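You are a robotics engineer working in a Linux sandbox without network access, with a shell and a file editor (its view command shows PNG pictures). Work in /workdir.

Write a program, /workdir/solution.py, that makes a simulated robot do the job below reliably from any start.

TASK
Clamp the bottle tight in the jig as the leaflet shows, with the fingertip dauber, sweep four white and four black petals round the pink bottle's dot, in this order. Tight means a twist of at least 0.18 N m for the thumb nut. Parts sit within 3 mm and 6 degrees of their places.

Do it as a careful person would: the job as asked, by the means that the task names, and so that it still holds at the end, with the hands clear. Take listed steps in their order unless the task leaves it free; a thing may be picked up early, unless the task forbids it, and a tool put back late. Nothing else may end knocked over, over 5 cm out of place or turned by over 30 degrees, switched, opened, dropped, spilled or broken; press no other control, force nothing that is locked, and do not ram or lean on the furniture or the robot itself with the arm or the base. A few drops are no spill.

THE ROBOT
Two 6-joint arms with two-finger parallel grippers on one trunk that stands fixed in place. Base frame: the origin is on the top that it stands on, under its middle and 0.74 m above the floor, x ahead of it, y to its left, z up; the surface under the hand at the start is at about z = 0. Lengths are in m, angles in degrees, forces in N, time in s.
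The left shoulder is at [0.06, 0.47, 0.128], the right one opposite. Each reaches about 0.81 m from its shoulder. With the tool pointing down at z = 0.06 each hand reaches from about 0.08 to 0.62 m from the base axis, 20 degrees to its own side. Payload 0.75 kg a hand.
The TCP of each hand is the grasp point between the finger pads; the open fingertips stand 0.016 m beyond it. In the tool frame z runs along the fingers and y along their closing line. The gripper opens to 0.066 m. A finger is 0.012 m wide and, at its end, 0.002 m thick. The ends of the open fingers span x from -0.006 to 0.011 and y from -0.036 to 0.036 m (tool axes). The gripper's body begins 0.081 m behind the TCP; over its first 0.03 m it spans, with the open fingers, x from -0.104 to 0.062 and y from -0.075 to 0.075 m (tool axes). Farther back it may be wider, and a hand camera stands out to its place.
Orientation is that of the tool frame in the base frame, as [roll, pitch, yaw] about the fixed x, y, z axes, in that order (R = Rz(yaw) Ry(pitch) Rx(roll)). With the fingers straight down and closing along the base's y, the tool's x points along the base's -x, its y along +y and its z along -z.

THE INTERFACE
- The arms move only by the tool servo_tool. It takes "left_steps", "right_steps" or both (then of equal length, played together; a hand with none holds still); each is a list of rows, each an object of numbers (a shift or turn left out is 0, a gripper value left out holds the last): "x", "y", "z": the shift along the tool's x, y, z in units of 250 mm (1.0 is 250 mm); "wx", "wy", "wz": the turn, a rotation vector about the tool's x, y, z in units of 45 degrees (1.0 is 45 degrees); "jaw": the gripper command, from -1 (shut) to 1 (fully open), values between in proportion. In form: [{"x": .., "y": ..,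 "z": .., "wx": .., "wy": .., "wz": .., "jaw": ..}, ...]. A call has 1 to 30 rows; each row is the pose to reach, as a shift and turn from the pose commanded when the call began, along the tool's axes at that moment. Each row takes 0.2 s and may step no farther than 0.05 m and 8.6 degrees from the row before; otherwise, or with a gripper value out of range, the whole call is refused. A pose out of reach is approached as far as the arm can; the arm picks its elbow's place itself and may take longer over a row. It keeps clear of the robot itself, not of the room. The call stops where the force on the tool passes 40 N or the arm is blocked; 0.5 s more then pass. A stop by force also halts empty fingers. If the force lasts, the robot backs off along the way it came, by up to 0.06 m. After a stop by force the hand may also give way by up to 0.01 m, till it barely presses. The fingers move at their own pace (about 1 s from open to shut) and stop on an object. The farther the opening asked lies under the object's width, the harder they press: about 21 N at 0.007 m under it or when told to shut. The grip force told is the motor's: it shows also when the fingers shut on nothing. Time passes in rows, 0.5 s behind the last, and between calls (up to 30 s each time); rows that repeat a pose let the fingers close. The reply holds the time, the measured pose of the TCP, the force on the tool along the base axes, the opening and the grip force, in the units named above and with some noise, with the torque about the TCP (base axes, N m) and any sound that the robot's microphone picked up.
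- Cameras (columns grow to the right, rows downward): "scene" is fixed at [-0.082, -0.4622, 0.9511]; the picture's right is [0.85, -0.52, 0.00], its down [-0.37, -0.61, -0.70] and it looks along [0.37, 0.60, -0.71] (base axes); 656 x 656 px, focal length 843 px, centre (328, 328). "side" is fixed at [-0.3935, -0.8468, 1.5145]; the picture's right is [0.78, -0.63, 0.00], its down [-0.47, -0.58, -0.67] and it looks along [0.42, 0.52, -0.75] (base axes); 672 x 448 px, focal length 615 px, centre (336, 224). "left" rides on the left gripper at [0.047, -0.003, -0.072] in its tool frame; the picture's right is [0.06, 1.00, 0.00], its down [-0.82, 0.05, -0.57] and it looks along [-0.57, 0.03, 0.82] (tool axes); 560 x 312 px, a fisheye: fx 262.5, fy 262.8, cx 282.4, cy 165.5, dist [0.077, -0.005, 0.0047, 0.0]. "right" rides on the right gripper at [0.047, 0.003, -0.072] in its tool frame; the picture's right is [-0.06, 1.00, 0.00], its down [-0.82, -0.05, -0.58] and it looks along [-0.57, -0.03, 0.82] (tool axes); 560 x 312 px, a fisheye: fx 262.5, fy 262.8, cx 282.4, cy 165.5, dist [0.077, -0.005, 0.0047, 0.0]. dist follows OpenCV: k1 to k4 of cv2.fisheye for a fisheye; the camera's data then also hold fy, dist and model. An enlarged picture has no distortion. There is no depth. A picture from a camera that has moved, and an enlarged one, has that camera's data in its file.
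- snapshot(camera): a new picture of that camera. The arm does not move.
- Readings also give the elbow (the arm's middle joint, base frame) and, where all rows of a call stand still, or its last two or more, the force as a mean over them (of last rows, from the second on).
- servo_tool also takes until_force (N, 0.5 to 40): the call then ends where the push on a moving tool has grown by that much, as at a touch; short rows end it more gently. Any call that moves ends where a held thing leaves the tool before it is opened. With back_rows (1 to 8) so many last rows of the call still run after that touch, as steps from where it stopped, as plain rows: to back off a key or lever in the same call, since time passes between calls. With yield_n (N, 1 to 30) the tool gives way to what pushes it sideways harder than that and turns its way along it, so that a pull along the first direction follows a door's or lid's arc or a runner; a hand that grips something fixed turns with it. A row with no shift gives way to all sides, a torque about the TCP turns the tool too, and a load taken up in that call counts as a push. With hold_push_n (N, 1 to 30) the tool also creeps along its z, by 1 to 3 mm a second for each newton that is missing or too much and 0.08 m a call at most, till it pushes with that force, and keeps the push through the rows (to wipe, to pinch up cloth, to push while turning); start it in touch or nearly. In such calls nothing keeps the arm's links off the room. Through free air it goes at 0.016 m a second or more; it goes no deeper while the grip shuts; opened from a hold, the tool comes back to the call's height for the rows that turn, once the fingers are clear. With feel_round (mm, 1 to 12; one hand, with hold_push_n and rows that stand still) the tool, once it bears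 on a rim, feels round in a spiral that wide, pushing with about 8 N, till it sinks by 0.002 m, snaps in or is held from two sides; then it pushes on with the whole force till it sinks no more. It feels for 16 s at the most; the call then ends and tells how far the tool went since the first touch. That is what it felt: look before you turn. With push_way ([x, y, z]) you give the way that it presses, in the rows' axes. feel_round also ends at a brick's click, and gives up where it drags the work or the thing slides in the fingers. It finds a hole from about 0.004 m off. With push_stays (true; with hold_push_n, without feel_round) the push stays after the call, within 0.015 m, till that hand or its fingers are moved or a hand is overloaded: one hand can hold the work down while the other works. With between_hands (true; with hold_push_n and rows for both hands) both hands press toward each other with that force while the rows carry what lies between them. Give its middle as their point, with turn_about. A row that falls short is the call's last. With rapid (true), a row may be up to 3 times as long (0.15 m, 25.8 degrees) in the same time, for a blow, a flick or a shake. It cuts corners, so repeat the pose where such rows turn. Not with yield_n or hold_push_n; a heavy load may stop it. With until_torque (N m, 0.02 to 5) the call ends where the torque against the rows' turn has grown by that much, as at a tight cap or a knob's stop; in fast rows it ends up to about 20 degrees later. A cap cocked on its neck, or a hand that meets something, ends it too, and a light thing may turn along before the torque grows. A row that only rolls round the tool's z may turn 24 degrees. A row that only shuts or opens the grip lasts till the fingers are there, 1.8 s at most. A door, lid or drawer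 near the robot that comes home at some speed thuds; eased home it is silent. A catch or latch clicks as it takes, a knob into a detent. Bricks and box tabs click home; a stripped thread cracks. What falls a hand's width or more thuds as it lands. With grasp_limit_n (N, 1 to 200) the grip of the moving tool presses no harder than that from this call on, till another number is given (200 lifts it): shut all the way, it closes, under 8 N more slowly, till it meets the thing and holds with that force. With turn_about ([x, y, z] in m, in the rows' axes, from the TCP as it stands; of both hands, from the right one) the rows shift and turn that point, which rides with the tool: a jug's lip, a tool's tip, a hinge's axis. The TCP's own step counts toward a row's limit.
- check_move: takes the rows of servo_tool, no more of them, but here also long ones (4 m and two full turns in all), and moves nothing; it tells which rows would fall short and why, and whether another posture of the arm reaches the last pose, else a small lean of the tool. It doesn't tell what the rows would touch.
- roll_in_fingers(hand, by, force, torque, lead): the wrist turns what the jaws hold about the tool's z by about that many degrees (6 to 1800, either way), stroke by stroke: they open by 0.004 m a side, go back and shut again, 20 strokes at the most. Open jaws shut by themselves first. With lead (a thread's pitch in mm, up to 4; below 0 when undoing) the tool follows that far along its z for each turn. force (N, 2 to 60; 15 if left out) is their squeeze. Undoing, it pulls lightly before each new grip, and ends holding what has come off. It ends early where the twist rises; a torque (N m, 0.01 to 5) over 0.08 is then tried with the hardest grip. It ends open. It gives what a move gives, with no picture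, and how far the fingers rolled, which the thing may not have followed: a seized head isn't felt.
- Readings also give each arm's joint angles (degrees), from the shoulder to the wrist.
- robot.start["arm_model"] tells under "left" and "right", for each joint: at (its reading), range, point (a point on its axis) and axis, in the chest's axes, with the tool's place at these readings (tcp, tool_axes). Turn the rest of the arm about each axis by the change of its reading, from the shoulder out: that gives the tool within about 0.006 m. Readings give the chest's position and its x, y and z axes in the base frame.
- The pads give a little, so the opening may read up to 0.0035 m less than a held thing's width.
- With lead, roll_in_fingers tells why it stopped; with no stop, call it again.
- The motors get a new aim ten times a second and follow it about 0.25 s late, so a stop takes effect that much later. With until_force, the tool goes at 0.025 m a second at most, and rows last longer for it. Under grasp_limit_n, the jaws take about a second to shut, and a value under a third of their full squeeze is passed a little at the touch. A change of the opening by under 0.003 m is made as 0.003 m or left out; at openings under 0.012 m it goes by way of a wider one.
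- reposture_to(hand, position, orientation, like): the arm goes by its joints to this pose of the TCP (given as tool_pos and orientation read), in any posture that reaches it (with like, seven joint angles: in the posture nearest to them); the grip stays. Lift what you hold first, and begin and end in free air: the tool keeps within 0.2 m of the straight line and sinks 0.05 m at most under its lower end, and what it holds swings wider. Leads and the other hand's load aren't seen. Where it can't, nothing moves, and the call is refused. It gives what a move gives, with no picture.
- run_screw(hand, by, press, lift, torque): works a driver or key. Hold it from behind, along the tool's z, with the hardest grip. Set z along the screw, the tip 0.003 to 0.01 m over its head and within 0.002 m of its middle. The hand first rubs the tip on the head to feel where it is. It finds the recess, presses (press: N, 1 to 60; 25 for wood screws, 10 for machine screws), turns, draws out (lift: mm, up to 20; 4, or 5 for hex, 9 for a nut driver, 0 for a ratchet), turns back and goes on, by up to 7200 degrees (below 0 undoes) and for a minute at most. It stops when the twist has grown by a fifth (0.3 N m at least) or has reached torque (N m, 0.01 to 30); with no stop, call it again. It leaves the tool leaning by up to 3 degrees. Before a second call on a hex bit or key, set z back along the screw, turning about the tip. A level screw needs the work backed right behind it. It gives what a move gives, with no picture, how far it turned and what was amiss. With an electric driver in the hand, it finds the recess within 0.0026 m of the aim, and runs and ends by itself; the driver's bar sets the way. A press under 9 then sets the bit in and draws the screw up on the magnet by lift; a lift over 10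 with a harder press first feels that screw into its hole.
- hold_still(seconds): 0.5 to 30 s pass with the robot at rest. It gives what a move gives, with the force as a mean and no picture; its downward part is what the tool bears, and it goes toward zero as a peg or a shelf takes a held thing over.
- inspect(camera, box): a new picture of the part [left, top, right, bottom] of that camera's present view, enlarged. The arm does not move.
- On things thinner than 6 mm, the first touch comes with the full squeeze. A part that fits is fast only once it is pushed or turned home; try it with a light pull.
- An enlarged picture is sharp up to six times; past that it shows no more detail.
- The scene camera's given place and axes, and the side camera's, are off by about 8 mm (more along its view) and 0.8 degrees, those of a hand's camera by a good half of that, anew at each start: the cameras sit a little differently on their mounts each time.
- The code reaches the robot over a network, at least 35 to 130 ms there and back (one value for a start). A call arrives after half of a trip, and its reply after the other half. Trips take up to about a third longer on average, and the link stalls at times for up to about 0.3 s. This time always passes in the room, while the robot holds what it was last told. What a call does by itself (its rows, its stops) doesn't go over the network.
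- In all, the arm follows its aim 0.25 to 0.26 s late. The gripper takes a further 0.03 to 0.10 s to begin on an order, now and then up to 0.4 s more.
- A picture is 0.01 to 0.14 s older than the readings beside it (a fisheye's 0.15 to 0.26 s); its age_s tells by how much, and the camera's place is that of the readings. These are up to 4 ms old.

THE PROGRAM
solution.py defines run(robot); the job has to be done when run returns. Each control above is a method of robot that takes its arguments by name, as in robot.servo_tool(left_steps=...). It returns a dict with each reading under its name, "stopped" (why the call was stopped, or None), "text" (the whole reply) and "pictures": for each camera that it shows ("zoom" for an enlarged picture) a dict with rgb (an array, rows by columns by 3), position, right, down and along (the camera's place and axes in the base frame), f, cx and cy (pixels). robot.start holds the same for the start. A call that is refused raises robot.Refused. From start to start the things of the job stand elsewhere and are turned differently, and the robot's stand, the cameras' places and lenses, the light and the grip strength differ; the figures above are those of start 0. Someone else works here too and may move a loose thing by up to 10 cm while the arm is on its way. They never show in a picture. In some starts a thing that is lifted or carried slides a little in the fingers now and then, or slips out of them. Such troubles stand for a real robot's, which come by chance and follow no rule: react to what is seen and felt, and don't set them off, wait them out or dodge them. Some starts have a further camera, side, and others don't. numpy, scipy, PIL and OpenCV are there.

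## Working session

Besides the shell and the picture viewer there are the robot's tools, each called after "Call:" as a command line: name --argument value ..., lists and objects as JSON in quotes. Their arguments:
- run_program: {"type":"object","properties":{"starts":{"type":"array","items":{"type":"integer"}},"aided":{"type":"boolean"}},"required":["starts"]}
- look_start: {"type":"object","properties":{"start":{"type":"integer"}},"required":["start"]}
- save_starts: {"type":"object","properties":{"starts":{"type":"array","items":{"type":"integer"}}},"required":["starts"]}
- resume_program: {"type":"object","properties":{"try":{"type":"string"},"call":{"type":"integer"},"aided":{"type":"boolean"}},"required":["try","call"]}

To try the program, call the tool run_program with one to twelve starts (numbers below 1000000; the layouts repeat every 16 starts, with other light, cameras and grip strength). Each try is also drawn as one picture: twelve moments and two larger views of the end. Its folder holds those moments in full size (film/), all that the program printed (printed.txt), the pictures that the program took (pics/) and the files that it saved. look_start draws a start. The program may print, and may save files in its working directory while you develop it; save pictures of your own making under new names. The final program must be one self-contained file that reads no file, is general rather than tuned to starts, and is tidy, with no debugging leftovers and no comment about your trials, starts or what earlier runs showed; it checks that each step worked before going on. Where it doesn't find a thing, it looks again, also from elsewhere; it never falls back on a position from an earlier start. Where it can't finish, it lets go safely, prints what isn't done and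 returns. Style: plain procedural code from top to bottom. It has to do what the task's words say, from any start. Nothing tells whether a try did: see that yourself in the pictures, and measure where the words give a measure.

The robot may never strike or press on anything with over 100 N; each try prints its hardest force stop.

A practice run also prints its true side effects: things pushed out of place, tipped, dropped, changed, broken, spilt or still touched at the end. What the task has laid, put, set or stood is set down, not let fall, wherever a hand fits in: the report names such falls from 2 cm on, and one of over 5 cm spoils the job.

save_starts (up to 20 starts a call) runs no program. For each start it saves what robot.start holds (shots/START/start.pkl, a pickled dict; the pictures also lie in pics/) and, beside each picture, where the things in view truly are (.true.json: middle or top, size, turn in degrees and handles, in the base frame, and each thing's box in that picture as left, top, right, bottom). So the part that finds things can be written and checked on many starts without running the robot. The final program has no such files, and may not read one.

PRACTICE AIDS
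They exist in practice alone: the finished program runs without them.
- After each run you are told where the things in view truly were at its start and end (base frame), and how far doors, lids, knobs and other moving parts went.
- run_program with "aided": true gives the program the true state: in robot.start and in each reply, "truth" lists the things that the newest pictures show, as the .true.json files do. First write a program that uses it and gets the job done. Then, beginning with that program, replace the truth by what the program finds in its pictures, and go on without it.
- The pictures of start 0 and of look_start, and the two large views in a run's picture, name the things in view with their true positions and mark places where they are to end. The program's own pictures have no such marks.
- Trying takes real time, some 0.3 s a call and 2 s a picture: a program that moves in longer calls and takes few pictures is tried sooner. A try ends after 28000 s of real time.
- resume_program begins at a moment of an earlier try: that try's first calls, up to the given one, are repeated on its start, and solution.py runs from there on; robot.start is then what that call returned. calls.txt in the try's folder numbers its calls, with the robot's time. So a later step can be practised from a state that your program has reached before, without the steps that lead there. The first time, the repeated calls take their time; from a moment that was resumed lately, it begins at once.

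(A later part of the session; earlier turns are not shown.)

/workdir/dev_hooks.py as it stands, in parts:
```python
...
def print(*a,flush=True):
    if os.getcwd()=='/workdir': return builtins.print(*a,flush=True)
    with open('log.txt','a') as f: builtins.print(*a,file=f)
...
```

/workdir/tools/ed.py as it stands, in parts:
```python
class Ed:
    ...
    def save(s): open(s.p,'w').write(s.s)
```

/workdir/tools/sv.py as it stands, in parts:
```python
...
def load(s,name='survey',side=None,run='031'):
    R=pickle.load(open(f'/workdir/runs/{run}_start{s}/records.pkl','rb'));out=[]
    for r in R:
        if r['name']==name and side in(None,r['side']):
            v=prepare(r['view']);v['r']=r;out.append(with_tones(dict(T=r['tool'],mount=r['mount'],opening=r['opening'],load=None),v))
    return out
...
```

```bash
cd /workdir && cat src/k_main.py && ls runs/081_start1093/pics | sort -n | tail -70 | grep png | tr '\n' ' ' && tail -60 runs/081_start1093/calls.txt | cut -c1-150
```

```text
# ---------------------------------------------------------------- the job

# For each arm: where it looks from, and what it looks for.
DUTIES = {"left": (NEAR_FAN + FAR_FAN[::-1], ((BOTTLE, 1), (STOP, 2), (SADDLE, 2), (BAR, 1), (REST, 1), (NUT, 2))),
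          "right": (FAR_FAN, ((HANDLE, 1),))}
# Petals: the paint, the distance from the dot in mm, and the angles at which the arc starts and ends.
PETALS = [("white", 15.3, *ends) for ends in ((-5, 95), (185, 85), (175, 275), (5, -95))]
PETALS += [("black", 13.3, *ends) for ends in ((-50, 50), (130, 230), (140, 40), (220, 320))]


def get_clear(arm, room):
    """After a failed step: finds out whether the hand still holds its part, and draws it away from the work."""
    note(arm, arm["robot"].hold_still(seconds=1.0))
    if arm["load"] and arm["opening"] < EMPTY:
        lost, arm["load"] = arm["load"], None
        astray = np.linalg.norm((hand_pose(arm) @ arm["grip"] - lost["pose"])[:2, 3]) > 0.02
        if lost["kind"] is DAUBER or (astray and lost["kind"] is not BOTTLE):
            forget(room, lost)
    if arm["load"]:
        glide(arm, shift(z=0.015) @ hand_pose(arm), 5)
        sight_load(arm, room, snapshot(arm))
    else:
        set_opening(arm, max(arm["opening"] + 10, 30), 3)
        if hand_pose(arm)[2, 3] < 0.17:
            glide(arm, hand_pose(arm) @ shift(z=-0.03), 8)
    rise_clear(arm, room)


def persist(arm, room, step, *arguments):
    """Does a step; where it fails, gets clear, looks over the table again and starts it anew."""
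    for attempt in range(6):
        try:
            if attempt:
                get_clear(arm, room)
                if not arm["load"] and room["walls"]:
                    find_loose(arm, room, *DUTIES[arm["side"]], upset=True)
            mark(step, arguments, attempt)
            return step(arm, room, *arguments)
        except Failed as failure:
            print("Trouble:", failure)
            trouble = failure
    raise trouble


def put_down(arm, room):
    """Ends an arm's work safely: stands whatever it holds on the table, and goes home."""
    get_clear(arm, room)
    if arm["load"]:
        if arm["load"]["kind"] is DAUBER:
            put_dauber_back(arm, room)
        elif arm["load"]["kind"] is BOTTLE:
            lay_bottle(arm, room)
        else:
            set_aside(arm, room)
    go_home(arm, room)


def survey(left, right, room):
    """Calibrates both arms on the jig, and finds the walls, the rack and the loose parts."""
    persist(right, room, calibrate_on_jig)
    views = persist(right, room, look_round, DUTIES["right"][0])
    persist(right, room, go_home)
    persist(left, room, calibrate_on_jig)
    left_views = persist(left, room, look_round, DUTIES["left"][0])
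    room["walls"] = find_walls(left_views + views)
    room["racks"] = find_rack(left, room, left_views)
    persist(left, room, find_loose, *DUTIES["left"], left_views)


def find_tools(arm, room):
    """Finds the dauber and the paints on the palette."""
    views = find_loose(arm, room, *DUTIES["right"])
    room["paints"] = find_paints(views, arm["foot"] + [0.35, 0.2, 0], 0.35)
    if not room["paints"]:
        room["paints"] = find_paints(look_round(arm, room, FAR_FAN, -10), arm["foot"] + [0.35, 0.2, 0], 0.35)
    if not room["paints"]:
        raise Failed("the palette is not found")


def run(robot):
    robot = Counter(robot)
    left, right = new_arm(robot, "left"), new_arm(robot, "right")
    room = {"jig": None, "racks": [], "parts": [], "walls": [], "paints": None, "dot": None, "touches": []}
    STATE.update(robot=robot, left=left, right=right, room=room)
    to_do = ["saddles", "end stops", "neck rest", "bottle", "clamp bar", "thumb nuts", "white petals", "black petals",
             "dauber back in its block"]
    arm = None
    try:
        room["jig"] = find_jig(robot)
        survey(left, right, room)
        arm = left
        for y in (-105, -15):
            persist(arm, room, fit_part, SADDLE, (0, y, SLOT_FLOOR), 12)
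        to_do.remove("saddles")
        for y in (-154, 154):
            persist(arm, room, fit_part, STOP, (0, y, SLOT_FLOOR), 12)
        to_do.remove("end stops")
        persist(arm, room, fit_part, REST, (0, 90, PLATE), 105)
        to_do.remove("neck rest")
        persist(arm, room, fit_bottle)
        to_do.remove("bottle")
        persist(arm, room, fit_part, BAR, (0, 90, 92), 31)
        to_do.remove("clamp bar")
        nuts = []
        for x, y in STUDS[::-1]:
            nuts.append(persist(arm, room, fit_part, NUT, (x, y, 113), 10))
            persist(arm, room, fasten, nuts[-1])
        persist(arm, room, fasten, nuts[0])
        to_do.remove("thumb nuts")
        persist(arm, room, go_home)

        arm = right
        persist(arm, room, find_tools)
        for paint in ("white", "black"):
            for petal in PETALS:
                if petal[0] == paint and not any(persist(arm, room, paint_petal, *petal) for _ in range(2)):
                    print("A %s petal is swept, but hardly shows." % paint)
            to_do.remove(paint + " petals")
        persist(arm, room, put_dauber_back)
        to_do.remove("dauber back in its block")
        persist(arm, room, go_home)
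        print("The bottle is clamped and the petals are painted.")
    except Failed as failure:
        print("Stopped: %s. Not done: %s." % (failure, ", ".join(to_do) or "going home"))
        for _ in range(3 if arm else 0):
            try:
                put_down(arm, room)
                break
            except Failed as further:
                print("Trouble:", further)
    finally:
        finish(robot)
1131_right.png 1133_right.png 1166_right.png 1168_right.png 1185_right.png 1187_right.png 1220_right.png 1222_right.png 1239_right.png 1241_right.png 1268_right.png 1270_right.png 1287_right.png 1289_right.png 1319_right.png 1321_right.png 1342_right.png 1344_right.png 1376_right.png 1378_right.png 1398_right.png 1400_right.png 1432_right.png 1434_right.png 1455_right.png 1457_right.png 1484_right.png 1486_right.png 1506_right.png 1508_right.png 1536_right.png 1538_right.png 1539_right.png 1543_right.png 1626_right.png 1505 1832.4 s servo_tool
1506 1833.2 s servo_tool
1507 1834.0 s servo_tool
1508 1834.8 s servo_tool
1509 1835.6 s servo_tool
1510 1836.4 s servo_tool
1511 1837.2 s servo_tool
1512 1838.1 s servo_tool
1513 1838.9 s servo_tool
1514 1839.7 s servo_tool
1515 1840.5 s servo_tool
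1516 1841.3 s servo_tool
1517 1842.1 s servo_tool
1518 1842.9 s servo_tool
1519 1843.7 s servo_tool
1520 1844.5 s servo_tool
1521 1845.3 s servo_tool
1522 1846.1 s servo_tool
1523 1846.9 s servo_tool
1524 1847.7 s servo_tool
1525 1848.5 s servo_tool
1526 1849.3 s servo_tool
1527 1850.1 s servo_tool
1528 1851.0 s servo_tool
1529 1851.8 s servo_tool
1530 1852.5 s servo_tool
1531 1853.3 s servo_tool
1532 1854.2 s servo_tool
1533 1855.0 s servo_tool
1534 1855.8 s servo_tool
1535 1856.6 s servo_tool
1536 1857.4 s servo_tool
1537 1858.2 s servo_tool
1538 1859.0 s servo_tool
1539 1859.8 s servo_tool
1540 1860.6 s servo_tool
1541 1861.4 s servo_tool
1542 1862.2 s servo_tool
1543 1863.1 s servo_tool
1544 1863.9 s servo_tool
1545 1864.7 s servo_tool
1546 1865.5 s servo_tool
1547 1866.3 s servo_tool
1548 1867.1 s servo_tool
1549 1867.9 s servo_tool
1550 1868.7 s servo_tool
1551 1869.5 s servo_tool
1552 1870.3 s servo_tool
1553 1871.2 s servo_tool
1554 1872.0 s servo_tool
1555 1872.8 s servo_tool
1556 1873.6 s servo_tool
1557 1874.4 s servo_tool
1558 1875.2 s servo_tool
1559 1876.0 s servo_tool
1560 1877.4 s servo_tool
1561 1880.4 s servo_tool
1562 1881.6 s servo_tool
1563 1881.7 s snapshot
1564 1886.9 s servo_tool
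```

```bash
cd /workdir && ls runs/081_start1093/film && cat mont.py && ls tools && cat runs/081_start1093/pics/$(ls runs/081_start1093/pics | grep json | sort -n | tail -1)
```

```text
00_0s.png
01_55s.png
02_99s.png
03_195s.png
04_303s.png
05_471s.png
06_647s.png
07_887s.png
08_1102s.png
09_1363s.png
10_1593s.png
11_1887s.png
import sys
from PIL import Image
def mont(files,out,cols,scale=1.0):
    ims=[Image.open(f).convert('RGB') for f in files]
    ims=[i.resize((int(i.width*scale),int(i.height*scale)),Image.LANCZOS) for i in ims]
    w=max(i.width for i in ims);h=max(i.height for i in ims)
    rows=(len(ims)+cols-1)//cols
    M=Image.new('RGB',(w*cols,h*rows))
    for k,i in enumerate(ims): M.paste(i,((k%cols)*w,(k//cols)*h))
    M.save(out)
if __name__=='__main__':
    mont(sys.argv[4:],sys.argv[1],int(sys.argv[2]),float(sys.argv[3]))
common.py
ed.py
falls.py
p2.py
p3.py
plantest.py
refine.py
strip.py
sv.py
unroll.py
{"position": [0.3406, -0.2022, 0.1871], "right": [-0.5939, 0.8025, 0.0567], "down": [0.4548, 0.2769, 0.8465], "along": [0.6637, 0.5285, -0.5294], "f": 262.5, "cx": 282.4, "cy": 165.5, "fy": 262.8, "dist": [0.077, -0.005, 0.0047, 0.0], "model": "fisheye", "age_s": 0.22}
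```

```bash
cd /workdir && mkdir -p /tmp/v && cat > tools/petals.py <<'EOF'
import sys, json, glob, os, numpy as np, cv2
from PIL import Image, ImageDraw
def proj(c, p):
    d=np.array(p)-c['position']; x,y,z=d@c['right'],d@c['down'],d@c['along']
    r=np.hypot(x,y); th=np.arctan2(r,z); k=c['dist']
    td=th*(1+k[0]*th**2+k[1]*th**4+k[2]*th**6)
    return c['cx']+c['f']*td*x/r, c['cy']+c['fy']*td*y/r, np.linalg.norm(d)
def shots(run):
    out=[]
    for f in sorted(glob.glob(run+'/pics/*_right.json'), key=lambda s:int(os.path.basename(s).split('_')[0])):
        c=json.load(open(f))
        for k in ('position','right','down','along'): c[k]=np.array(c[k])
        u,v,d=proj(c,(0.275,0.055,0.109))
        out.append((f[:-5]+'.png',u,v,d,c))
    return out
if __name__=='__main__':
    for f,u,v,d,c in shots(sys.argv[1])[-90:]:
        print(os.path.basename(f), round(u), round(v), round(d,3), c['position'].round(3))
EOF
python3 tools/petals.py runs/081_start1093; grep -c snapshot runs/081_start1093/calls.txt; grep snapshot runs/081_start1093/calls.txt | tail -70 | cut -c1-30 | tr '\n' ';'
```

```text
000_right.png 607 59 0.597 [ 0.254 -0.467  0.398]
005_right.png 316 195 0.243 [ 0.222 -0.128  0.26 ]
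008_right.png 316 194 0.243 [ 0.223 -0.128  0.26 ]
012_right.png 315 194 0.243 [ 0.222 -0.127  0.26 ]
014_right.png 315 194 0.243 [ 0.222 -0.127  0.26 ]
017_right.png 300 45 0.17 [0.294 0.021 0.274]
020_right.png 235 213 0.212 [ 0.364 -0.065  0.259]
022_right.png 293 111 0.168 [0.273 0.04  0.276]
025_right.png 283 163 0.262 [ 0.393 -0.123  0.261]
028_right.png 206 84 0.228 [0.142 0.028 0.292]
030_right.png 349 23 0.19 [ 0.244 -0.004  0.286]
033_right.png 631 3 0.553 [ 0.414 -0.436  0.323]
035_right.png 635 24 0.483 [ 0.385 -0.368  0.315]
037_right.png 569 112 0.422 [ 0.384 -0.287  0.332]
040_right.png 495 123 0.348 [ 0.319 -0.226  0.31 ]
042_right.png 423 200 0.313 [ 0.289 -0.164  0.332]
985_right.png 641 8 0.552 [ 0.412 -0.433  0.329]
987_right.png 640 22 0.481 [ 0.39  -0.367  0.309]
989_right.png 569 114 0.424 [ 0.384 -0.288  0.332]
991_right.png 495 124 0.348 [ 0.318 -0.226  0.31 ]
993_right.png 425 200 0.314 [ 0.291 -0.165  0.332]
996_right.png 614 197 0.266 [ 0.338 -0.203  0.124]
998_right.png 652 203 0.257 [ 0.357 -0.189  0.108]
1008_right.png 657 158 0.252 [ 0.368 -0.177  0.136]
1012_right.png 649 125 0.422 [ 0.364 -0.353  0.172]
1029_right.png 289 130 0.241 [ 0.181 -0.118  0.247]
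1031_right.png 330 38 0.2 [ 0.258 -0.071  0.264]
1033_right.png 335 44 0.195 [ 0.262 -0.07   0.258]
1065_right.png 340 58 0.185 [ 0.264 -0.067  0.247]
1068_right.png 655 132 0.424 [ 0.363 -0.356  0.164]
1084_right.png 289 129 0.241 [ 0.181 -0.118  0.248]
1086_right.png 333 39 0.201 [ 0.26  -0.072  0.264]
1111_right.png 264 90 0.145 [ 0.226 -0.025  0.219]
1114_right.png 652 135 0.425 [ 0.362 -0.357  0.17 ]
1131_right.png 290 127 0.24 [ 0.182 -0.117  0.249]
1133_right.png 332 37 0.201 [ 0.26  -0.071  0.264]
1166_right.png 340 57 0.186 [ 0.264 -0.068  0.248]
1168_right.png 655 129 0.424 [ 0.363 -0.356  0.165]
1185_right.png 289 129 0.242 [ 0.181 -0.119  0.248]
1187_right.png 333 40 0.201 [ 0.259 -0.072  0.264]
1220_right.png 338 57 0.185 [ 0.263 -0.067  0.248]
1222_right.png 656 129 0.424 [ 0.366 -0.355  0.165]
1239_right.png 288 129 0.243 [ 0.18  -0.119  0.248]
1241_right.png 334 38 0.2 [ 0.261 -0.071  0.263]
1268_right.png 336 55 0.185 [ 0.262 -0.067  0.248]
1270_right.png 657 131 0.424 [ 0.364 -0.356  0.166]
1287_right.png 291 127 0.241 [ 0.181 -0.117  0.249]
1289_right.png 330 41 0.199 [ 0.259 -0.071  0.262]
1319_right.png 340 57 0.186 [ 0.264 -0.068  0.248]
1321_right.png 656 130 0.425 [ 0.365 -0.356  0.167]
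1342_right.png 287 127 0.243 [ 0.179 -0.118  0.25 ]
1344_right.png 333 40 0.2 [ 0.26  -0.072  0.263]
1376_right.png 338 54 0.184 [ 0.263 -0.066  0.248]
1378_right.png 657 130 0.425 [ 0.366 -0.356  0.167]
1398_right.png 288 126 0.241 [ 0.181 -0.117  0.25 ]
1400_right.png 331 39 0.2 [ 0.259 -0.071  0.263]
1432_right.png 339 53 0.185 [ 0.264 -0.065  0.249]
1434_right.png 657 128 0.425 [ 0.367 -0.356  0.165]
1455_right.png 288 128 0.243 [ 0.18  -0.119  0.249]
1457_right.png 329 39 0.2 [ 0.259 -0.07   0.264]
1484_right.png 337 51 0.188 [ 0.263 -0.066  0.252]
1486_right.png 658 129 0.423 [ 0.367 -0.354  0.164]
1506_right.png 290 126 0.24 [ 0.182 -0.116  0.25 ]
1508_right.png 331 39 0.2 [ 0.259 -0.072  0.263]
1536_right.png 338 57 0.184 [ 0.262 -0.066  0.247]
1538_right.png 632 112 0.254 [ 0.372 -0.173  0.168]
1539_right.png 632 112 0.255 [ 0.372 -0.173  0.167]
1543_right.png 654 145 0.251 [ 0.372 -0.174  0.146]
1626_right.png 585 134 0.277 [ 0.341 -0.202  0.187]
185
757 980.7 s snapshot;759 982.8 s snapshot;762 992.0 s snapshot;767 995.7 s snapshot;787 1012.0 s snapshot;790 1015.6 s snapshot;793 1018.9 s snapshot;800 1027.1 s snapshot;819 1048.7 s snapshot;829 1063.0 s snapshot;839 1077.0 s snapshot;850 1091.8 s snapshot;861 1108.1 s snapshot;875 1127.0 s snapshot;886 1141.7 s snapshot;906 1165.0 s snapshot;916 1174.1 s snapshot;931 1192.1 s snapshot;933 1195.5 s snapshot;935 1197.2 s snapshot;937 1199.2 s snapshot;939 1202.4 s snapshot;942 1209.8 s snapshot;944 1212.5 s snapshot;954 1224.1 s snapshot;957 1233.0 s snapshot;974 1253.0 s snapshot;976 1256.2 s snapshot;978 1258.3 s snapshot;1010 1288.5 s snapshot;1012 1294.2 s snapshot;1028 1313.2 s snapshot;1030 1316.3 s snapshot;1055 1339.8 s snapshot;1058 1348.0 s snapshot;1074 1367.2 s snapshot;1076 1370.2 s snapshot;1109 1401.1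 s snapshot;1111 1406.6 s snapshot;1128 1426.6 s snapshot;1130 1429.6 s snapshot;1162 1459.9 s snapshot;1164 1465.3 s snapshot;1181 1485.5 s snapshot;1183 1488.5 s snapshot;1209 1513.3 s snapshot;1211 1518.8 s snapshot;1228 1538.7 s snapshot;1230 1541.8 s snapshot;1260 1569.9 s snapshot;1262 1575.5 s snapshot;1282 1597.3 s snapshot;1284 1600.3 s snapshot;1316 1630.5 s snapshot;1318 1636.0 s snapshot;1338 1657.5 s snapshot;1340 1660.6 s snapshot;1371 1689.7 s snapshot;1373 1695.2 s snapshot;1394 1717.6 s snapshot;1396 1720.8 s snapshot;1423 1747.3 s snapshot;1425 1752.9 s snapshot;1444 1774.0 s snapshot;1446 1777.2 s snapshot;1474 1804.2 s snapshot;1476 1808.0 s snapshot;1477 1808.9 s snapshot;1481 1812.3 s snapshot;1563 1881.7 s snapshot;
```

```bash
cd /workdir && cat > tools/petal_sheet.py <<'EOF'
import sys; sys.path.insert(0,'tools')
from petals import *
def crop(f,u,v,s=5,h=42):
    im=Image.open(f).convert('RGB').crop((int(u-h),int(v-h),int(u+h),int(v+h)))
    im=im.resize((2*h*s,2*h*s),Image.BICUBIC)
    return im
def dots(run):
    return [(f,u,v,d) for f,u,v,d,c in shots(run) if int(os.path.basename(f).split('_')[0])>300 and 0.14<d<0.215 and 250<u<360 and v<100]
if __name__=='__main__':
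    run=sys.argv[1]; L=dots(run)
    cols=6; s=3; h=42
    M=Image.new('RGB',(cols*2*h*s,((len(L)+cols-1)//cols)*2*h*s))
    for k,(f,u,v,d) in enumerate(L):
        im=crop(f,u,v,s,h); ImageDraw.Draw(im).text((3,3),os.path.basename(f),fill=(0,255,0))
        M.paste(im,((k%cols)*2*h*s,(k//cols)*2*h*s))
    M.save(sys.argv[2])
EOF
python3 tools/petal_sheet.py runs/081_start1093 /tmp/v/p1093.png
```

```text
(no output)
```

View /tmp/v/p1093.png

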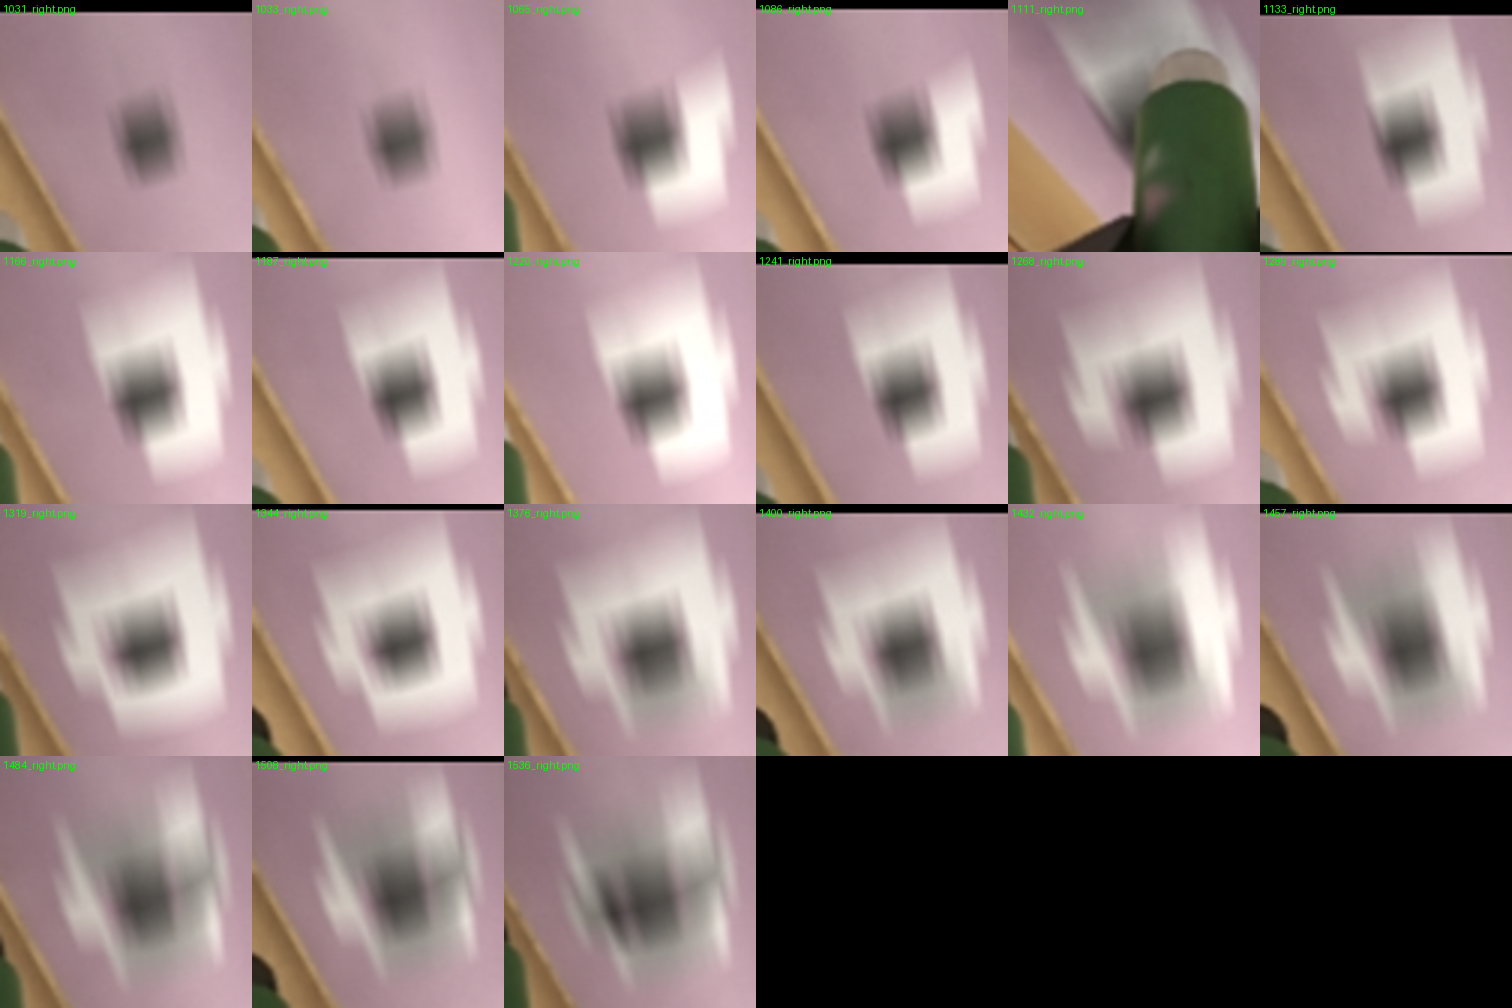

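```bash
cd /workdir && python3 tools/petal_sheet.py runs/081_start1042 /tmp/v/p1042.png; python3 tools/petals.py runs/081_start1042 | tail -70; grep -n snapshot runs/081_start1042/calls.txt | tail -70 | cut -c1-30 | tr '\n' ';'
```

```text
012_right.png 307 192 0.304 [ 0.199 -0.14   0.33 ]
014_right.png 307 192 0.304 [ 0.199 -0.14   0.33 ]
017_right.png 314 101 0.166 [0.261 0.029 0.272]
021_right.png 319 67 0.158 [0.248 0.054 0.265]
024_right.png 242 194 0.269 [ 0.276 -0.089  0.336]
026_right.png 268 139 0.243 [ 0.369 -0.108  0.263]
029_right.png 132 -49 0.188 [0.187 0.053 0.275]
032_right.png 363 74 0.197 [0.211 0.004 0.288]
035_right.png 648 9 0.566 [ 0.416 -0.449  0.324]
037_right.png 659 39 0.493 [ 0.385 -0.382  0.311]
039_right.png 590 120 0.434 [ 0.386 -0.3    0.333]
042_right.png 518 138 0.356 [ 0.325 -0.238  0.306]
044_right.png 445 211 0.321 [ 0.294 -0.174  0.333]
873_right.png 654 13 0.561 [ 0.409 -0.443  0.33 ]
875_right.png 661 36 0.491 [ 0.39  -0.38   0.306]
877_right.png 590 121 0.433 [ 0.385 -0.299  0.333]
879_right.png 518 137 0.356 [ 0.325 -0.237  0.307]
881_right.png 445 210 0.321 [ 0.293 -0.173  0.333]
884_right.png 614 225 0.268 [ 0.348 -0.203  0.12 ]
886_right.png 641 229 0.262 [ 0.36  -0.193  0.106]
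893_right.png 653 185 0.255 [ 0.374 -0.179  0.134]
896_right.png 650 146 0.441 [ 0.367 -0.372  0.172]
912_right.png 298 140 0.238 [ 0.191 -0.121  0.244]
914_right.png 341 55 0.198 [ 0.266 -0.072  0.26 ]
916_right.png 351 63 0.191 [ 0.272 -0.072  0.252]
947_right.png 353 74 0.182 [ 0.272 -0.069  0.243]
949_right.png 657 153 0.443 [ 0.368 -0.375  0.163]
964_right.png 297 141 0.24 [ 0.19  -0.124  0.245]
966_right.png 344 59 0.198 [ 0.266 -0.075  0.258]
997_right.png 352 67 0.186 [ 0.271 -0.069  0.247]
999_right.png 657 154 0.441 [ 0.369 -0.372  0.162]
1014_right.png 295 138 0.24 [ 0.189 -0.122  0.246]
1016_right.png 348 60 0.197 [ 0.268 -0.074  0.258]
1047_right.png 350 65 0.186 [ 0.27  -0.069  0.248]
1049_right.png 658 155 0.44 [ 0.368 -0.372  0.164]
1065_right.png 296 137 0.241 [ 0.189 -0.123  0.247]
1067_right.png 347 60 0.194 [ 0.268 -0.071  0.256]
1097_right.png 349 68 0.185 [ 0.269 -0.069  0.246]
1099_right.png 657 154 0.441 [ 0.369 -0.372  0.163]
1117_right.png 295 136 0.24 [ 0.19  -0.122  0.248]
1119_right.png 347 57 0.198 [ 0.269 -0.074  0.259]
1147_right.png 352 65 0.186 [ 0.272 -0.069  0.247]
1149_right.png 658 153 0.442 [ 0.368 -0.373  0.165]
1165_right.png 295 135 0.24 [ 0.19  -0.122  0.248]
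1167_right.png 346 60 0.197 [ 0.268 -0.074  0.257]
1198_right.png 351 75 0.183 [ 0.27  -0.07   0.243]
1200_right.png 656 148 0.441 [ 0.37  -0.372  0.167]
1216_right.png 296 138 0.239 [ 0.19  -0.122  0.246]
1218_right.png 346 58 0.198 [ 0.269 -0.074  0.259]
1245_right.png 353 74 0.182 [ 0.272 -0.069  0.242]
1247_right.png 656 147 0.442 [ 0.369 -0.373  0.166]
1255_right.png 644 182 0.354 [ 0.339 -0.293  0.102]
1257_right.png 658 161 0.441 [ 0.367 -0.372  0.163]
1264_right.png 645 182 0.353 [ 0.34  -0.292  0.101]
1266_right.png 658 159 0.44 [ 0.368 -0.372  0.164]
1273_right.png 644 182 0.352 [ 0.34  -0.29   0.101]
1275_right.png 657 160 0.439 [ 0.367 -0.37   0.162]
1294_right.png 297 137 0.238 [ 0.19  -0.121  0.246]
1296_right.png 347 58 0.197 [ 0.269 -0.073  0.258]
1321_right.png 347 71 0.186 [ 0.269 -0.07   0.247]
1324_right.png 630 141 0.258 [ 0.365 -0.186  0.135]
1326_right.png 647 12 0.563 [ 0.408 -0.446  0.328]
1328_right.png 660 36 0.494 [ 0.389 -0.382  0.309]
1330_right.png 590 122 0.432 [ 0.386 -0.299  0.332]
1332_right.png 519 136 0.358 [ 0.325 -0.239  0.308]
1334_right.png 445 208 0.322 [ 0.295 -0.173  0.335]
1336_right.png 627 163 0.25 [ 0.362 -0.179  0.125]
1337_right.png 627 163 0.25 [ 0.362 -0.179  0.125]
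1339_right.png 637 167 0.257 [ 0.365 -0.186  0.123]
1401_right.png 557 157 0.293 [ 0.315 -0.233  0.151]
681:681 895.0 s snapshot;685:685 899.7 s snapshot;688:688 902.4 s snapshot;699:699 913.2 s snapshot;708:708 926.0 s snapshot;721:721 942.1 s snapshot;731:731 958.6 s snapshot;742:742 972.8 s snapshot;752:752 987.9 s snapshot;768:768 1007.7 s snapshot;778:778 1019.8 s snapshot;791:791 1036.8 s snapshot;801:801 1045.6 s snapshot;821:821 1068.0 s snapshot;823:823 1071.1 s snapshot;825:825 1073.0 s snapshot;827:827 1075.0 s snapshot;829:829 1078.1 s snapshot;832:832 1085.3 s snapshot;834:834 1088.3 s snapshot;840:840 1096.5 s snapshot;843:843 1105.3 s snapshot;859:859 1124.1 s snapshot;861:861 1127.2 s snapshot;863:863 1129.3 s snapshot;893:893 1156.8 s snapshot;895:895 1162.5 s snapshot;910:910 1180.5 s snapshot;912:912 1183.5 s snapshot;942:942 1211.1 s snapshot;944:944 1216.8 s snapshot;959:959 1234.8 s snapshot;961:961 1237.9 s snapshot;992:992 1266.2 s snapshot;994:994 1271.9 s snapshot;1009:1009 1290.3 s snapshot;1011:1011 1293.4 s snapshot;1041:1041 1320.7 s snapshot;1043:1043 1326.4 s snapshot;1060:1060 1345.8 s snapshot;1062:1062 1348.8 s snapshot;1090:1090 1375.0 s snapshot;1092:1092 1380.6 s snapshot;1108:1108 1398.4 s snapshot;1110:1110 1401.3 s snapshot;1140:1140 1428.3 s snapshot;1142:1142 1433.9 s snapshot;1158:1158 1451.8 s snapshot;1160:1160 1454.7 s snapshot;1187:1187 1479.9 s snapshot;1189:1189 1485.5 s snapshot;1196:1196 1494.1 s snapshot;1198:1198 1496.5 s snapshot;1205:1205 1505.2 s snapshot;1207:1207 1507.7 s snapshot;1214:1214 1516.5 s snapshot;1216:1216 1518.9 s snapshot;1235:1235 1543.1 s snapshot;1237:1237 1546.2 s snapshot;1262:1262 1569.8 s snapshot;1264:1264 1573.5 s snapshot;1266:1266 1578.5 s snapshot;1268:1268 1581.5 s snapshot;1270:1270 1583.5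 s snapshot;1272:1272 1585.5 s snapshot;1274:1274 1588.9 s snapshot;1276:1276 1594.0 s snapshot;1277:1277 1594.4 s snapshot;1279:1279 1596.0 s snapshot;1341:1341 1648.1 s snapshot;
```

View /tmp/v/p1042.png

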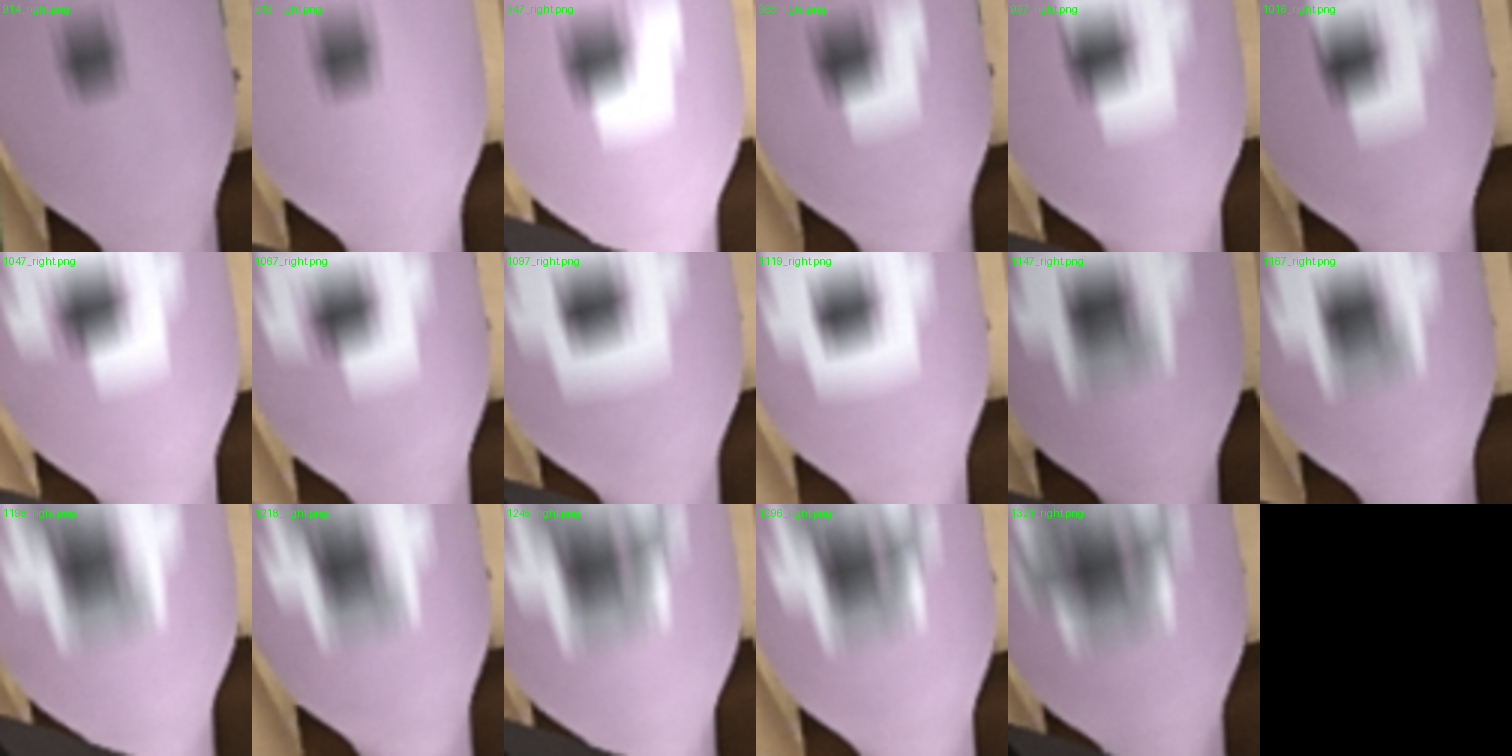

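```bash
cd /workdir && P=runs/081_start1042/pics; python3 mont.py /tmp/v/m1042.png 3 1.0 $P/1200_right.png $P/1245_right.png $P/1247_right.png $P/1255_right.png $P/1264_right.png $P/1273_right.png $P/1275_right.png $P/1321_right.png $P/1324_right.png $P/1336_right.png $P/1339_right.png $P/1401_right.png; sed -n 1186,1236p runs/081_start1042/calls.txt | cut -c1-200
```

```text
1186 1479.9 s servo_tool
1187 1479.9 s snapshot
1188 1485.5 s servo_tool
1189 1485.5 s snapshot
1190 1488.3 s servo_tool
1191 1489.2 s servo_tool
1192 1490.0 s servo_tool
1193 1490.8 s servo_tool
1194 1492.4 s hold_still
1195 1494.0 s servo_tool
1196 1494.1 s snapshot
1197 1496.4 s servo_tool
1198 1496.5 s snapshot
1199 1499.1 s servo_tool
1200 1500.1 s servo_tool
1201 1500.9 s servo_tool
1202 1501.9 s servo_tool
1203 1503.6 s hold_still
1204 1505.1 s servo_tool
1205 1505.2 s snapshot
1206 1507.6 s servo_tool
1207 1507.7 s snapshot
1208 1510.5 s servo_tool
1209 1511.5 s servo_tool
1210 1512.2 s servo_tool
1211 1513.2 s servo_tool
1212 1514.9 s hold_still
1213 1516.4 s servo_tool
1214 1516.5 s snapshot
1215 1518.8 s servo_tool
1216 1518.9 s snapshot
1217 1521.5 s servo_tool
1218 1522.7 s servo_tool
1219 1523.4 s servo_tool
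1220 1524.2 s servo_tool
1221 1525.0 s servo_tool
1222 1526.1 s servo_tool
1223 1527.0 s servo_tool
1224 1528.2 s servo_tool
1225 1529.0 s servo_tool
1226 1529.8 s servo_tool
1227 1530.6 s servo_tool
1228 1531.6 s servo_tool
1229 1532.4 s servo_tool
1230 1533.2 s servo_tool
1231 1534.0 s servo_tool
1232 1535.6 s servo_tool
1233 1542.2 s servo_tool
1234 1543.0 s servo_tool
1235 1543.1 s snapshot
1236 1546.2 s servo_tool
```

View /tmp/v/m1042.png

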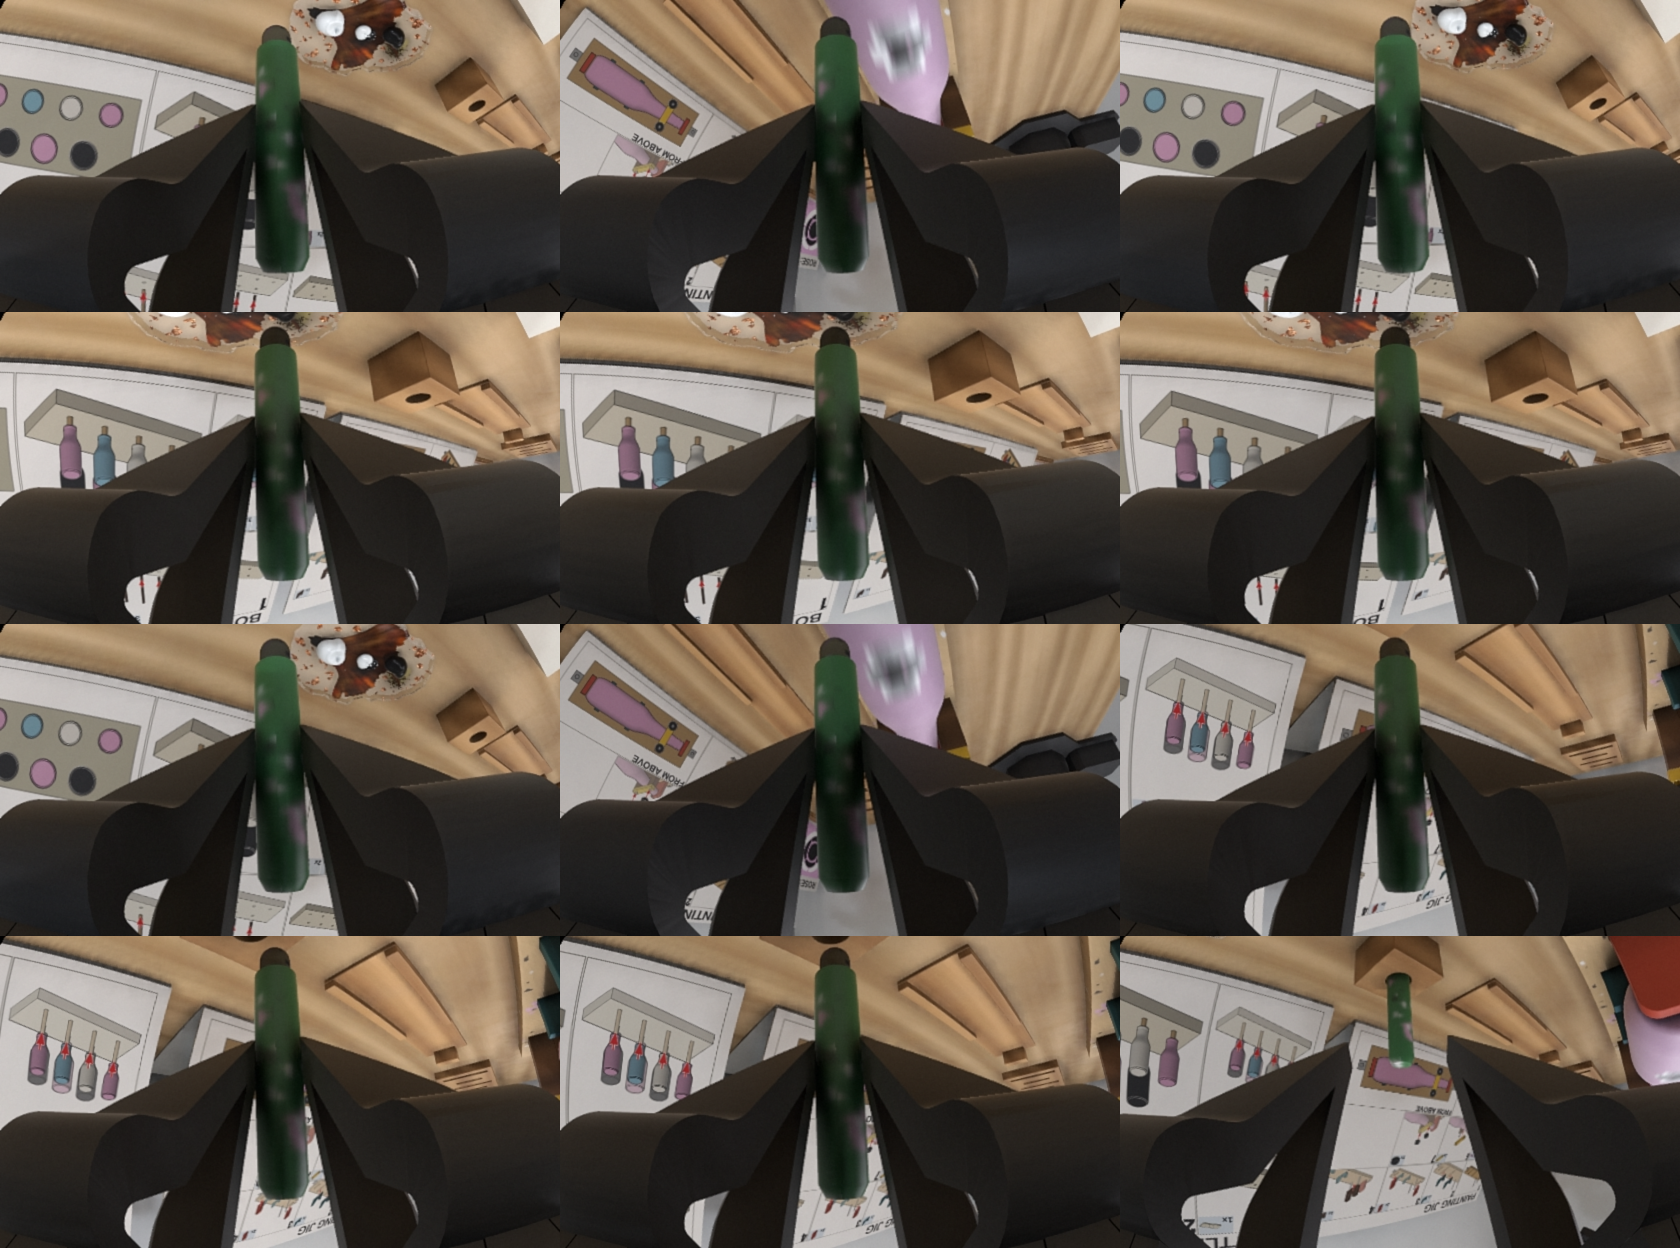

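```bash
cd /workdir && cat src/d_arm.py
```

```text
# ---------------------------------------------------------------- the arms

JOINTS = [0, 1, 3, 4, 5, 6]            # the third of the seven readings belongs to no joint
DOWN = pose(R=np.diag([-1.0, 1.0, -1.0]))
FULL_OPENING, EMPTY = 66.0, 6.0        # millimetres; fingers that shut further than EMPTY hold nothing
WRIST_REACH = 0.597                    # from the shoulder, with the elbow still a little bent
TIPS = shift(3.9 * MM, 0, 15.5 * MM)   # the point between the fingertips, in the tool's frame
# What is unknown about an arm: six joint offsets (degrees), the sag of shoulder, elbow and
# wrist (degrees per N m), and the place of its foot beside the jig (mm).
ERROR_SPREAD = np.r_[2.0, 2.0, 2.0, 3.0, 3.0, 3.0, 0.2, 0.4, 1.0, 1.0, 20.0, 20.0, 1.0]


class Failed(Exception):
    """A step of the job could not be done."""


def new_arm(robot, side):
    first = robot.start
    arm = {"robot": robot, "side": side, "model": first["arm_model"][side], "errors": np.zeros(len(ERROR_SPREAD)),
           "error_doubt": np.diag(ERROR_SPREAD ** 2), "sightings": [], "fix": np.zeros(6), "load": None,
           "chest": pose(first["chest position"], np.array(first["chest axes"]).T)}
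    note(arm, first)
    arm["mount"] = inv(arm["read"]) @ prepare(first["pictures"][side])["told"]
    arm["home"] = arm["angles"]
    arm["foot"] = carry(arm["chest"], arm["model"]["point"][0]) * [1, 1, 0]
    return arm


def note(arm, reply):
    side = arm["side"]
    arm["reply"] = reply
    arm["read"] = pose(reply[side + "_tool_pos"],
                       Rotation.from_euler("xyz", reply[side + "_orientation"], degrees=True).as_matrix())
    arm["angles"] = np.array(reply[side + "_joint angles"])[JOINTS]
    arm["opening"] = reply[side + "_opening"] / MM
    arm["force"] = np.array(reply.get(side + "_mean force", reply[side + "_force"]))
    return reply


def forward(arm, angles):
    """Tool poses, joint axes and points on them, for rows of six joint angles."""
    model, angles = arm["model"], np.atleast_2d(angles)
    T = np.tile(arm["chest"], (len(angles), 1, 1))
    axes, points = [], []
    for column, k in enumerate(JOINTS):
        axis, point = unit(np.array(model["axis"][k])), np.array(model["point"][k])
        axes.append(T[:, :3, :3] @ axis)
        points.append(T[:, :3, :3] @ point + T[:, :3, 3])
        step = np.tile(np.eye(4), (len(angles), 1, 1))
        step[:, :3, :3] = Rotation.from_rotvec(np.outer(angles[:, column] - model["at"][k], axis) * DEG).as_matrix()
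        step[:, :3, 3] = point - step[:, :3, :3] @ point
        T = T @ step
    tool = pose(model["tcp"], Rotation.from_matrix(np.array(model["tool_axes"]).T).as_matrix())
    return T @ tool, np.stack(axes, 1), np.stack(points, 1)


def warp(arm, angles, errors):
    """Transforms from the tool's pose as read to its true pose, for rows of joint angles."""
    tools, axes, points = forward(arm, angles)
    hand = tools[:, :3, :3] @ [-0.015, 0, -0.11] + tools[:, :3, 3]
    masses = ((0.8, (points[:, 1] + points[:, 2]) / 2, 1), (0.9, (points[:, 2] + points[:, 4]) / 2, 2), (0.75, hand, 4))
    bent = np.atleast_2d(angles) + errors[:6]
    for joint, sag in zip((1, 2, 3, 4), errors[6:10]):
        for mass, middle, last in masses:
            if joint <= last:
                moment = np.cross(middle - points[:, joint], [0, 0, -9.8 * mass])
                bent[:, joint] += sag * (moment * axes[:, joint]).sum(1)
    return pose(errors[10:] * MM) @ forward(arm, bent)[0] @ np.linalg.inv(tools)


def true_pose(arm, angles):
    return warp(arm, angles, arm["errors"])[0] @ forward(arm, angles)[0][0]


def hand_pose(arm):
    """Where the tool truly is: the reading, corrected by the calibration and by the last look."""
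    T = warp(arm, arm["angles"], arm["errors"])[0] @ arm["read"]
    return pose(T[:3, 3] + arm["fix"][:3], Rotation.from_rotvec(arm["fix"][3:]).as_matrix() @ T[:3, :3])


def correct(arm, true):
    """Takes over a true pose of the tool that was seen in a picture."""
    T = warp(arm, arm["angles"], arm["errors"])[0] @ arm["read"]
    arm["fix"] = np.r_[true[:3, 3] - T[:3, 3], to_vector(true @ inv(T))[3:]]


def pose_doubt(arm):
    """Covariance of the tool's true pose, in its own frame."""
    base = warp(arm, arm["angles"], arm["errors"])[0] @ arm["read"]
    rates = np.stack([to_vector(inv(base) @ warp(arm, arm["angles"], arm["errors"] + 0.01 * step)[0] @ arm["read"])
                      for step in np.eye(len(ERROR_SPREAD))], 1) / 0.01
    return rates @ arm["error_doubt"] @ rates.T + np.diag(spread(1.0, 0.3) ** 2)


def calibrate(arm):
    """Fits the arm's errors to all the tool poses that were seen against the jig."""
    angles, reads, trues, weights = (np.array(column) for column in zip(*arm["sightings"]))

    def misses(errors):
        gaps = np.linalg.inv(trues) @ warp(arm, angles, errors) @ reads
        gaps = np.c_[gaps[:, :3, 3], Rotation.from_matrix(gaps[:, :3, :3]).as_rotvec()]
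        return np.r_[np.einsum("kij,kj->ki", weights, gaps).ravel(), errors / ERROR_SPREAD]

    result = least_squares(misses, arm["errors"], loss="soft_l1", f_scale=2.0)
    arm["errors"], arm["error_doubt"] = result.x, np.linalg.inv(result.jac.T @ result.jac)


def joint_rates(arm, angles):
    """How the tool shifts and turns, in the base's axes, for each degree of each joint."""
    tools, axes, points = forward(arm, angles)
    return np.r_[np.cross(axes[0], tools[0, :3, 3] - points[0]).T, axes[0].T] * DEG


def overreach(arm, angles):
    """For rows of joint angles, how far they are beyond a safe range (degrees) or reach (mm); below zero within."""
    low, high = np.array(arm["model"]["range"])[JOINTS].T
    points = forward(arm, angles)[2]
    beyond = np.maximum(low + 3 - angles, angles - high + 3).max(-1)
    return np.maximum(beyond, (np.linalg.norm(points[:, 4] - points[:, 1], axis=1) - WRIST_REACH) / MM)


def angles_for(arm, target):
    """Joint angles that put the tool at a true pose with the elbow up, or None if it is out of reach."""
    bearing = np.arctan2(*(target[:3, 3] - 0.19 * target[:3, 2] - arm["foot"])[1::-1]) / DEG
    angles = np.array([arm["model"]["axis"][0][2] * bearing, 10.0, 100.0, 0.0, 70.0, 0.0])
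    tools, axes, _ = forward(arm, angles)
    angles[5] = wrap(heading(inv(tools[0]) @ target) * np.sign(axes[0, 5] @ tools[0, :3, 2]))
    for _ in range(20):
        tool = true_pose(arm, angles)
        gap = np.r_[target[:3, 3] - tool[:3, 3], to_vector(target @ inv(tool))[3:]]
        if np.abs(gap).max() < 1e-4:
            angles[5] = wrap(angles[5])
            return angles if overreach(arm, angles)[0] < 0 else None
        rates = joint_rates(arm, angles)
        step = np.linalg.solve(rates.T @ rates + 1e-9 * np.eye(6), rates.T @ gap)
        angles = angles + step * min(1, 25 / np.abs(step).max())
    return None


def row(step):
    return dict(zip(("x", "y", "z", "wx", "wy", "wz"), map(float, np.r_[step[:3] / 0.25, step[3:] / DEG / 45])))


def play(arm, rows, **options):
    """Plays rows. Unless options ask for a stop, a stop means that the hand has met or lost something."""
    try:
        reply = note(arm, arm["robot"].servo_tool(**{arm["side"] + "_steps": rows}, **options))
    except arm["robot"].Refused as refusal:
        raise Failed("a move of the %s arm was refused: %s" % (arm["side"], refusal))
    if reply["stopped"] and not options:
        raise Failed("the %s arm %s" % (arm["side"], reply["stopped"].split(";")[0]))
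    return reply


def follow(arm, path, rest=1, **options):
    """Plays tool poses, given relative to the present one, in as few calls as they need."""
    path, origin = list(path) + [path[-1]] * rest, np.eye(4)
    for first in range(0, len(path), 30):
        reply = play(arm, [row(to_vector(inv(origin) @ T)) for T in path[first:first + 30]], **options)
        origin = path[first:first + 30][-1]
        if reply["stopped"]:
            break
    return reply


def eased(step, pace=20.0, spin=6.0):
    """Shares of a step, row by row, that start and end gently: pace mm and spin degrees a row at most."""
    count = int(np.ceil(1.3 * max(np.linalg.norm(step[:3]) / MM / pace, np.linalg.norm(step[3:]) / DEG / spin, 0.1)))
    s = np.arange(1, count + 1) / count
    return s - 0.3 * np.sin(2 * np.pi * s) / (2 * np.pi)


def glide(arm, target, pace=20.0, rest=1, **options):
    """A straight move to a true pose near by."""
    step = to_vector(inv(hand_pose(arm)) @ target)
    return follow(arm, [from_vector(step * s) for s in eased(step, pace)], rest, **options)


def settle(arm, target, mm=(1.0, 1.0, 2.0), degrees=0.7, tries=12, point=np.eye(4)):
    """Nudges a point that rides with the tool to a true pose; the joints stick, so it takes many small steps."""
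    for count in range(tries + 1):
        now = hand_pose(arm) @ point
        gap = np.r_[target[:3, 3] - now[:3, 3], to_vector(target @ inv(now))[3:]]
        if (np.abs(to_vector(inv(target) @ now)) <= spread(np.array(mm), np.array(degrees))).all():
            return True
        if count < tries:
            gap *= np.r_[0.55, 0.55, 0.8, 0.5, 0.5, 0.5] if count else 0.8
            aim = pose(now[:3, 3] + gap[:3], Rotation.from_rotvec(gap[3:]).as_matrix() @ now[:3, :3])
            glide(arm, aim @ inv(point), rest=0)
    return False


def set_opening(arm, millimetres, rows=1, **options):
    jaw = float(np.clip(2 * millimetres / FULL_OPENING - 1, -1, 1))
    return play(arm, [{"jaw": jaw}] * rows, **options)
```

Call:
save_starts --starts '[1042]'

```text
shots/1042: start.pkl, pics/000_scene.true.json, pics/000_right.true.json, pics/000_left.true.json, pics/000_side.true.json
```

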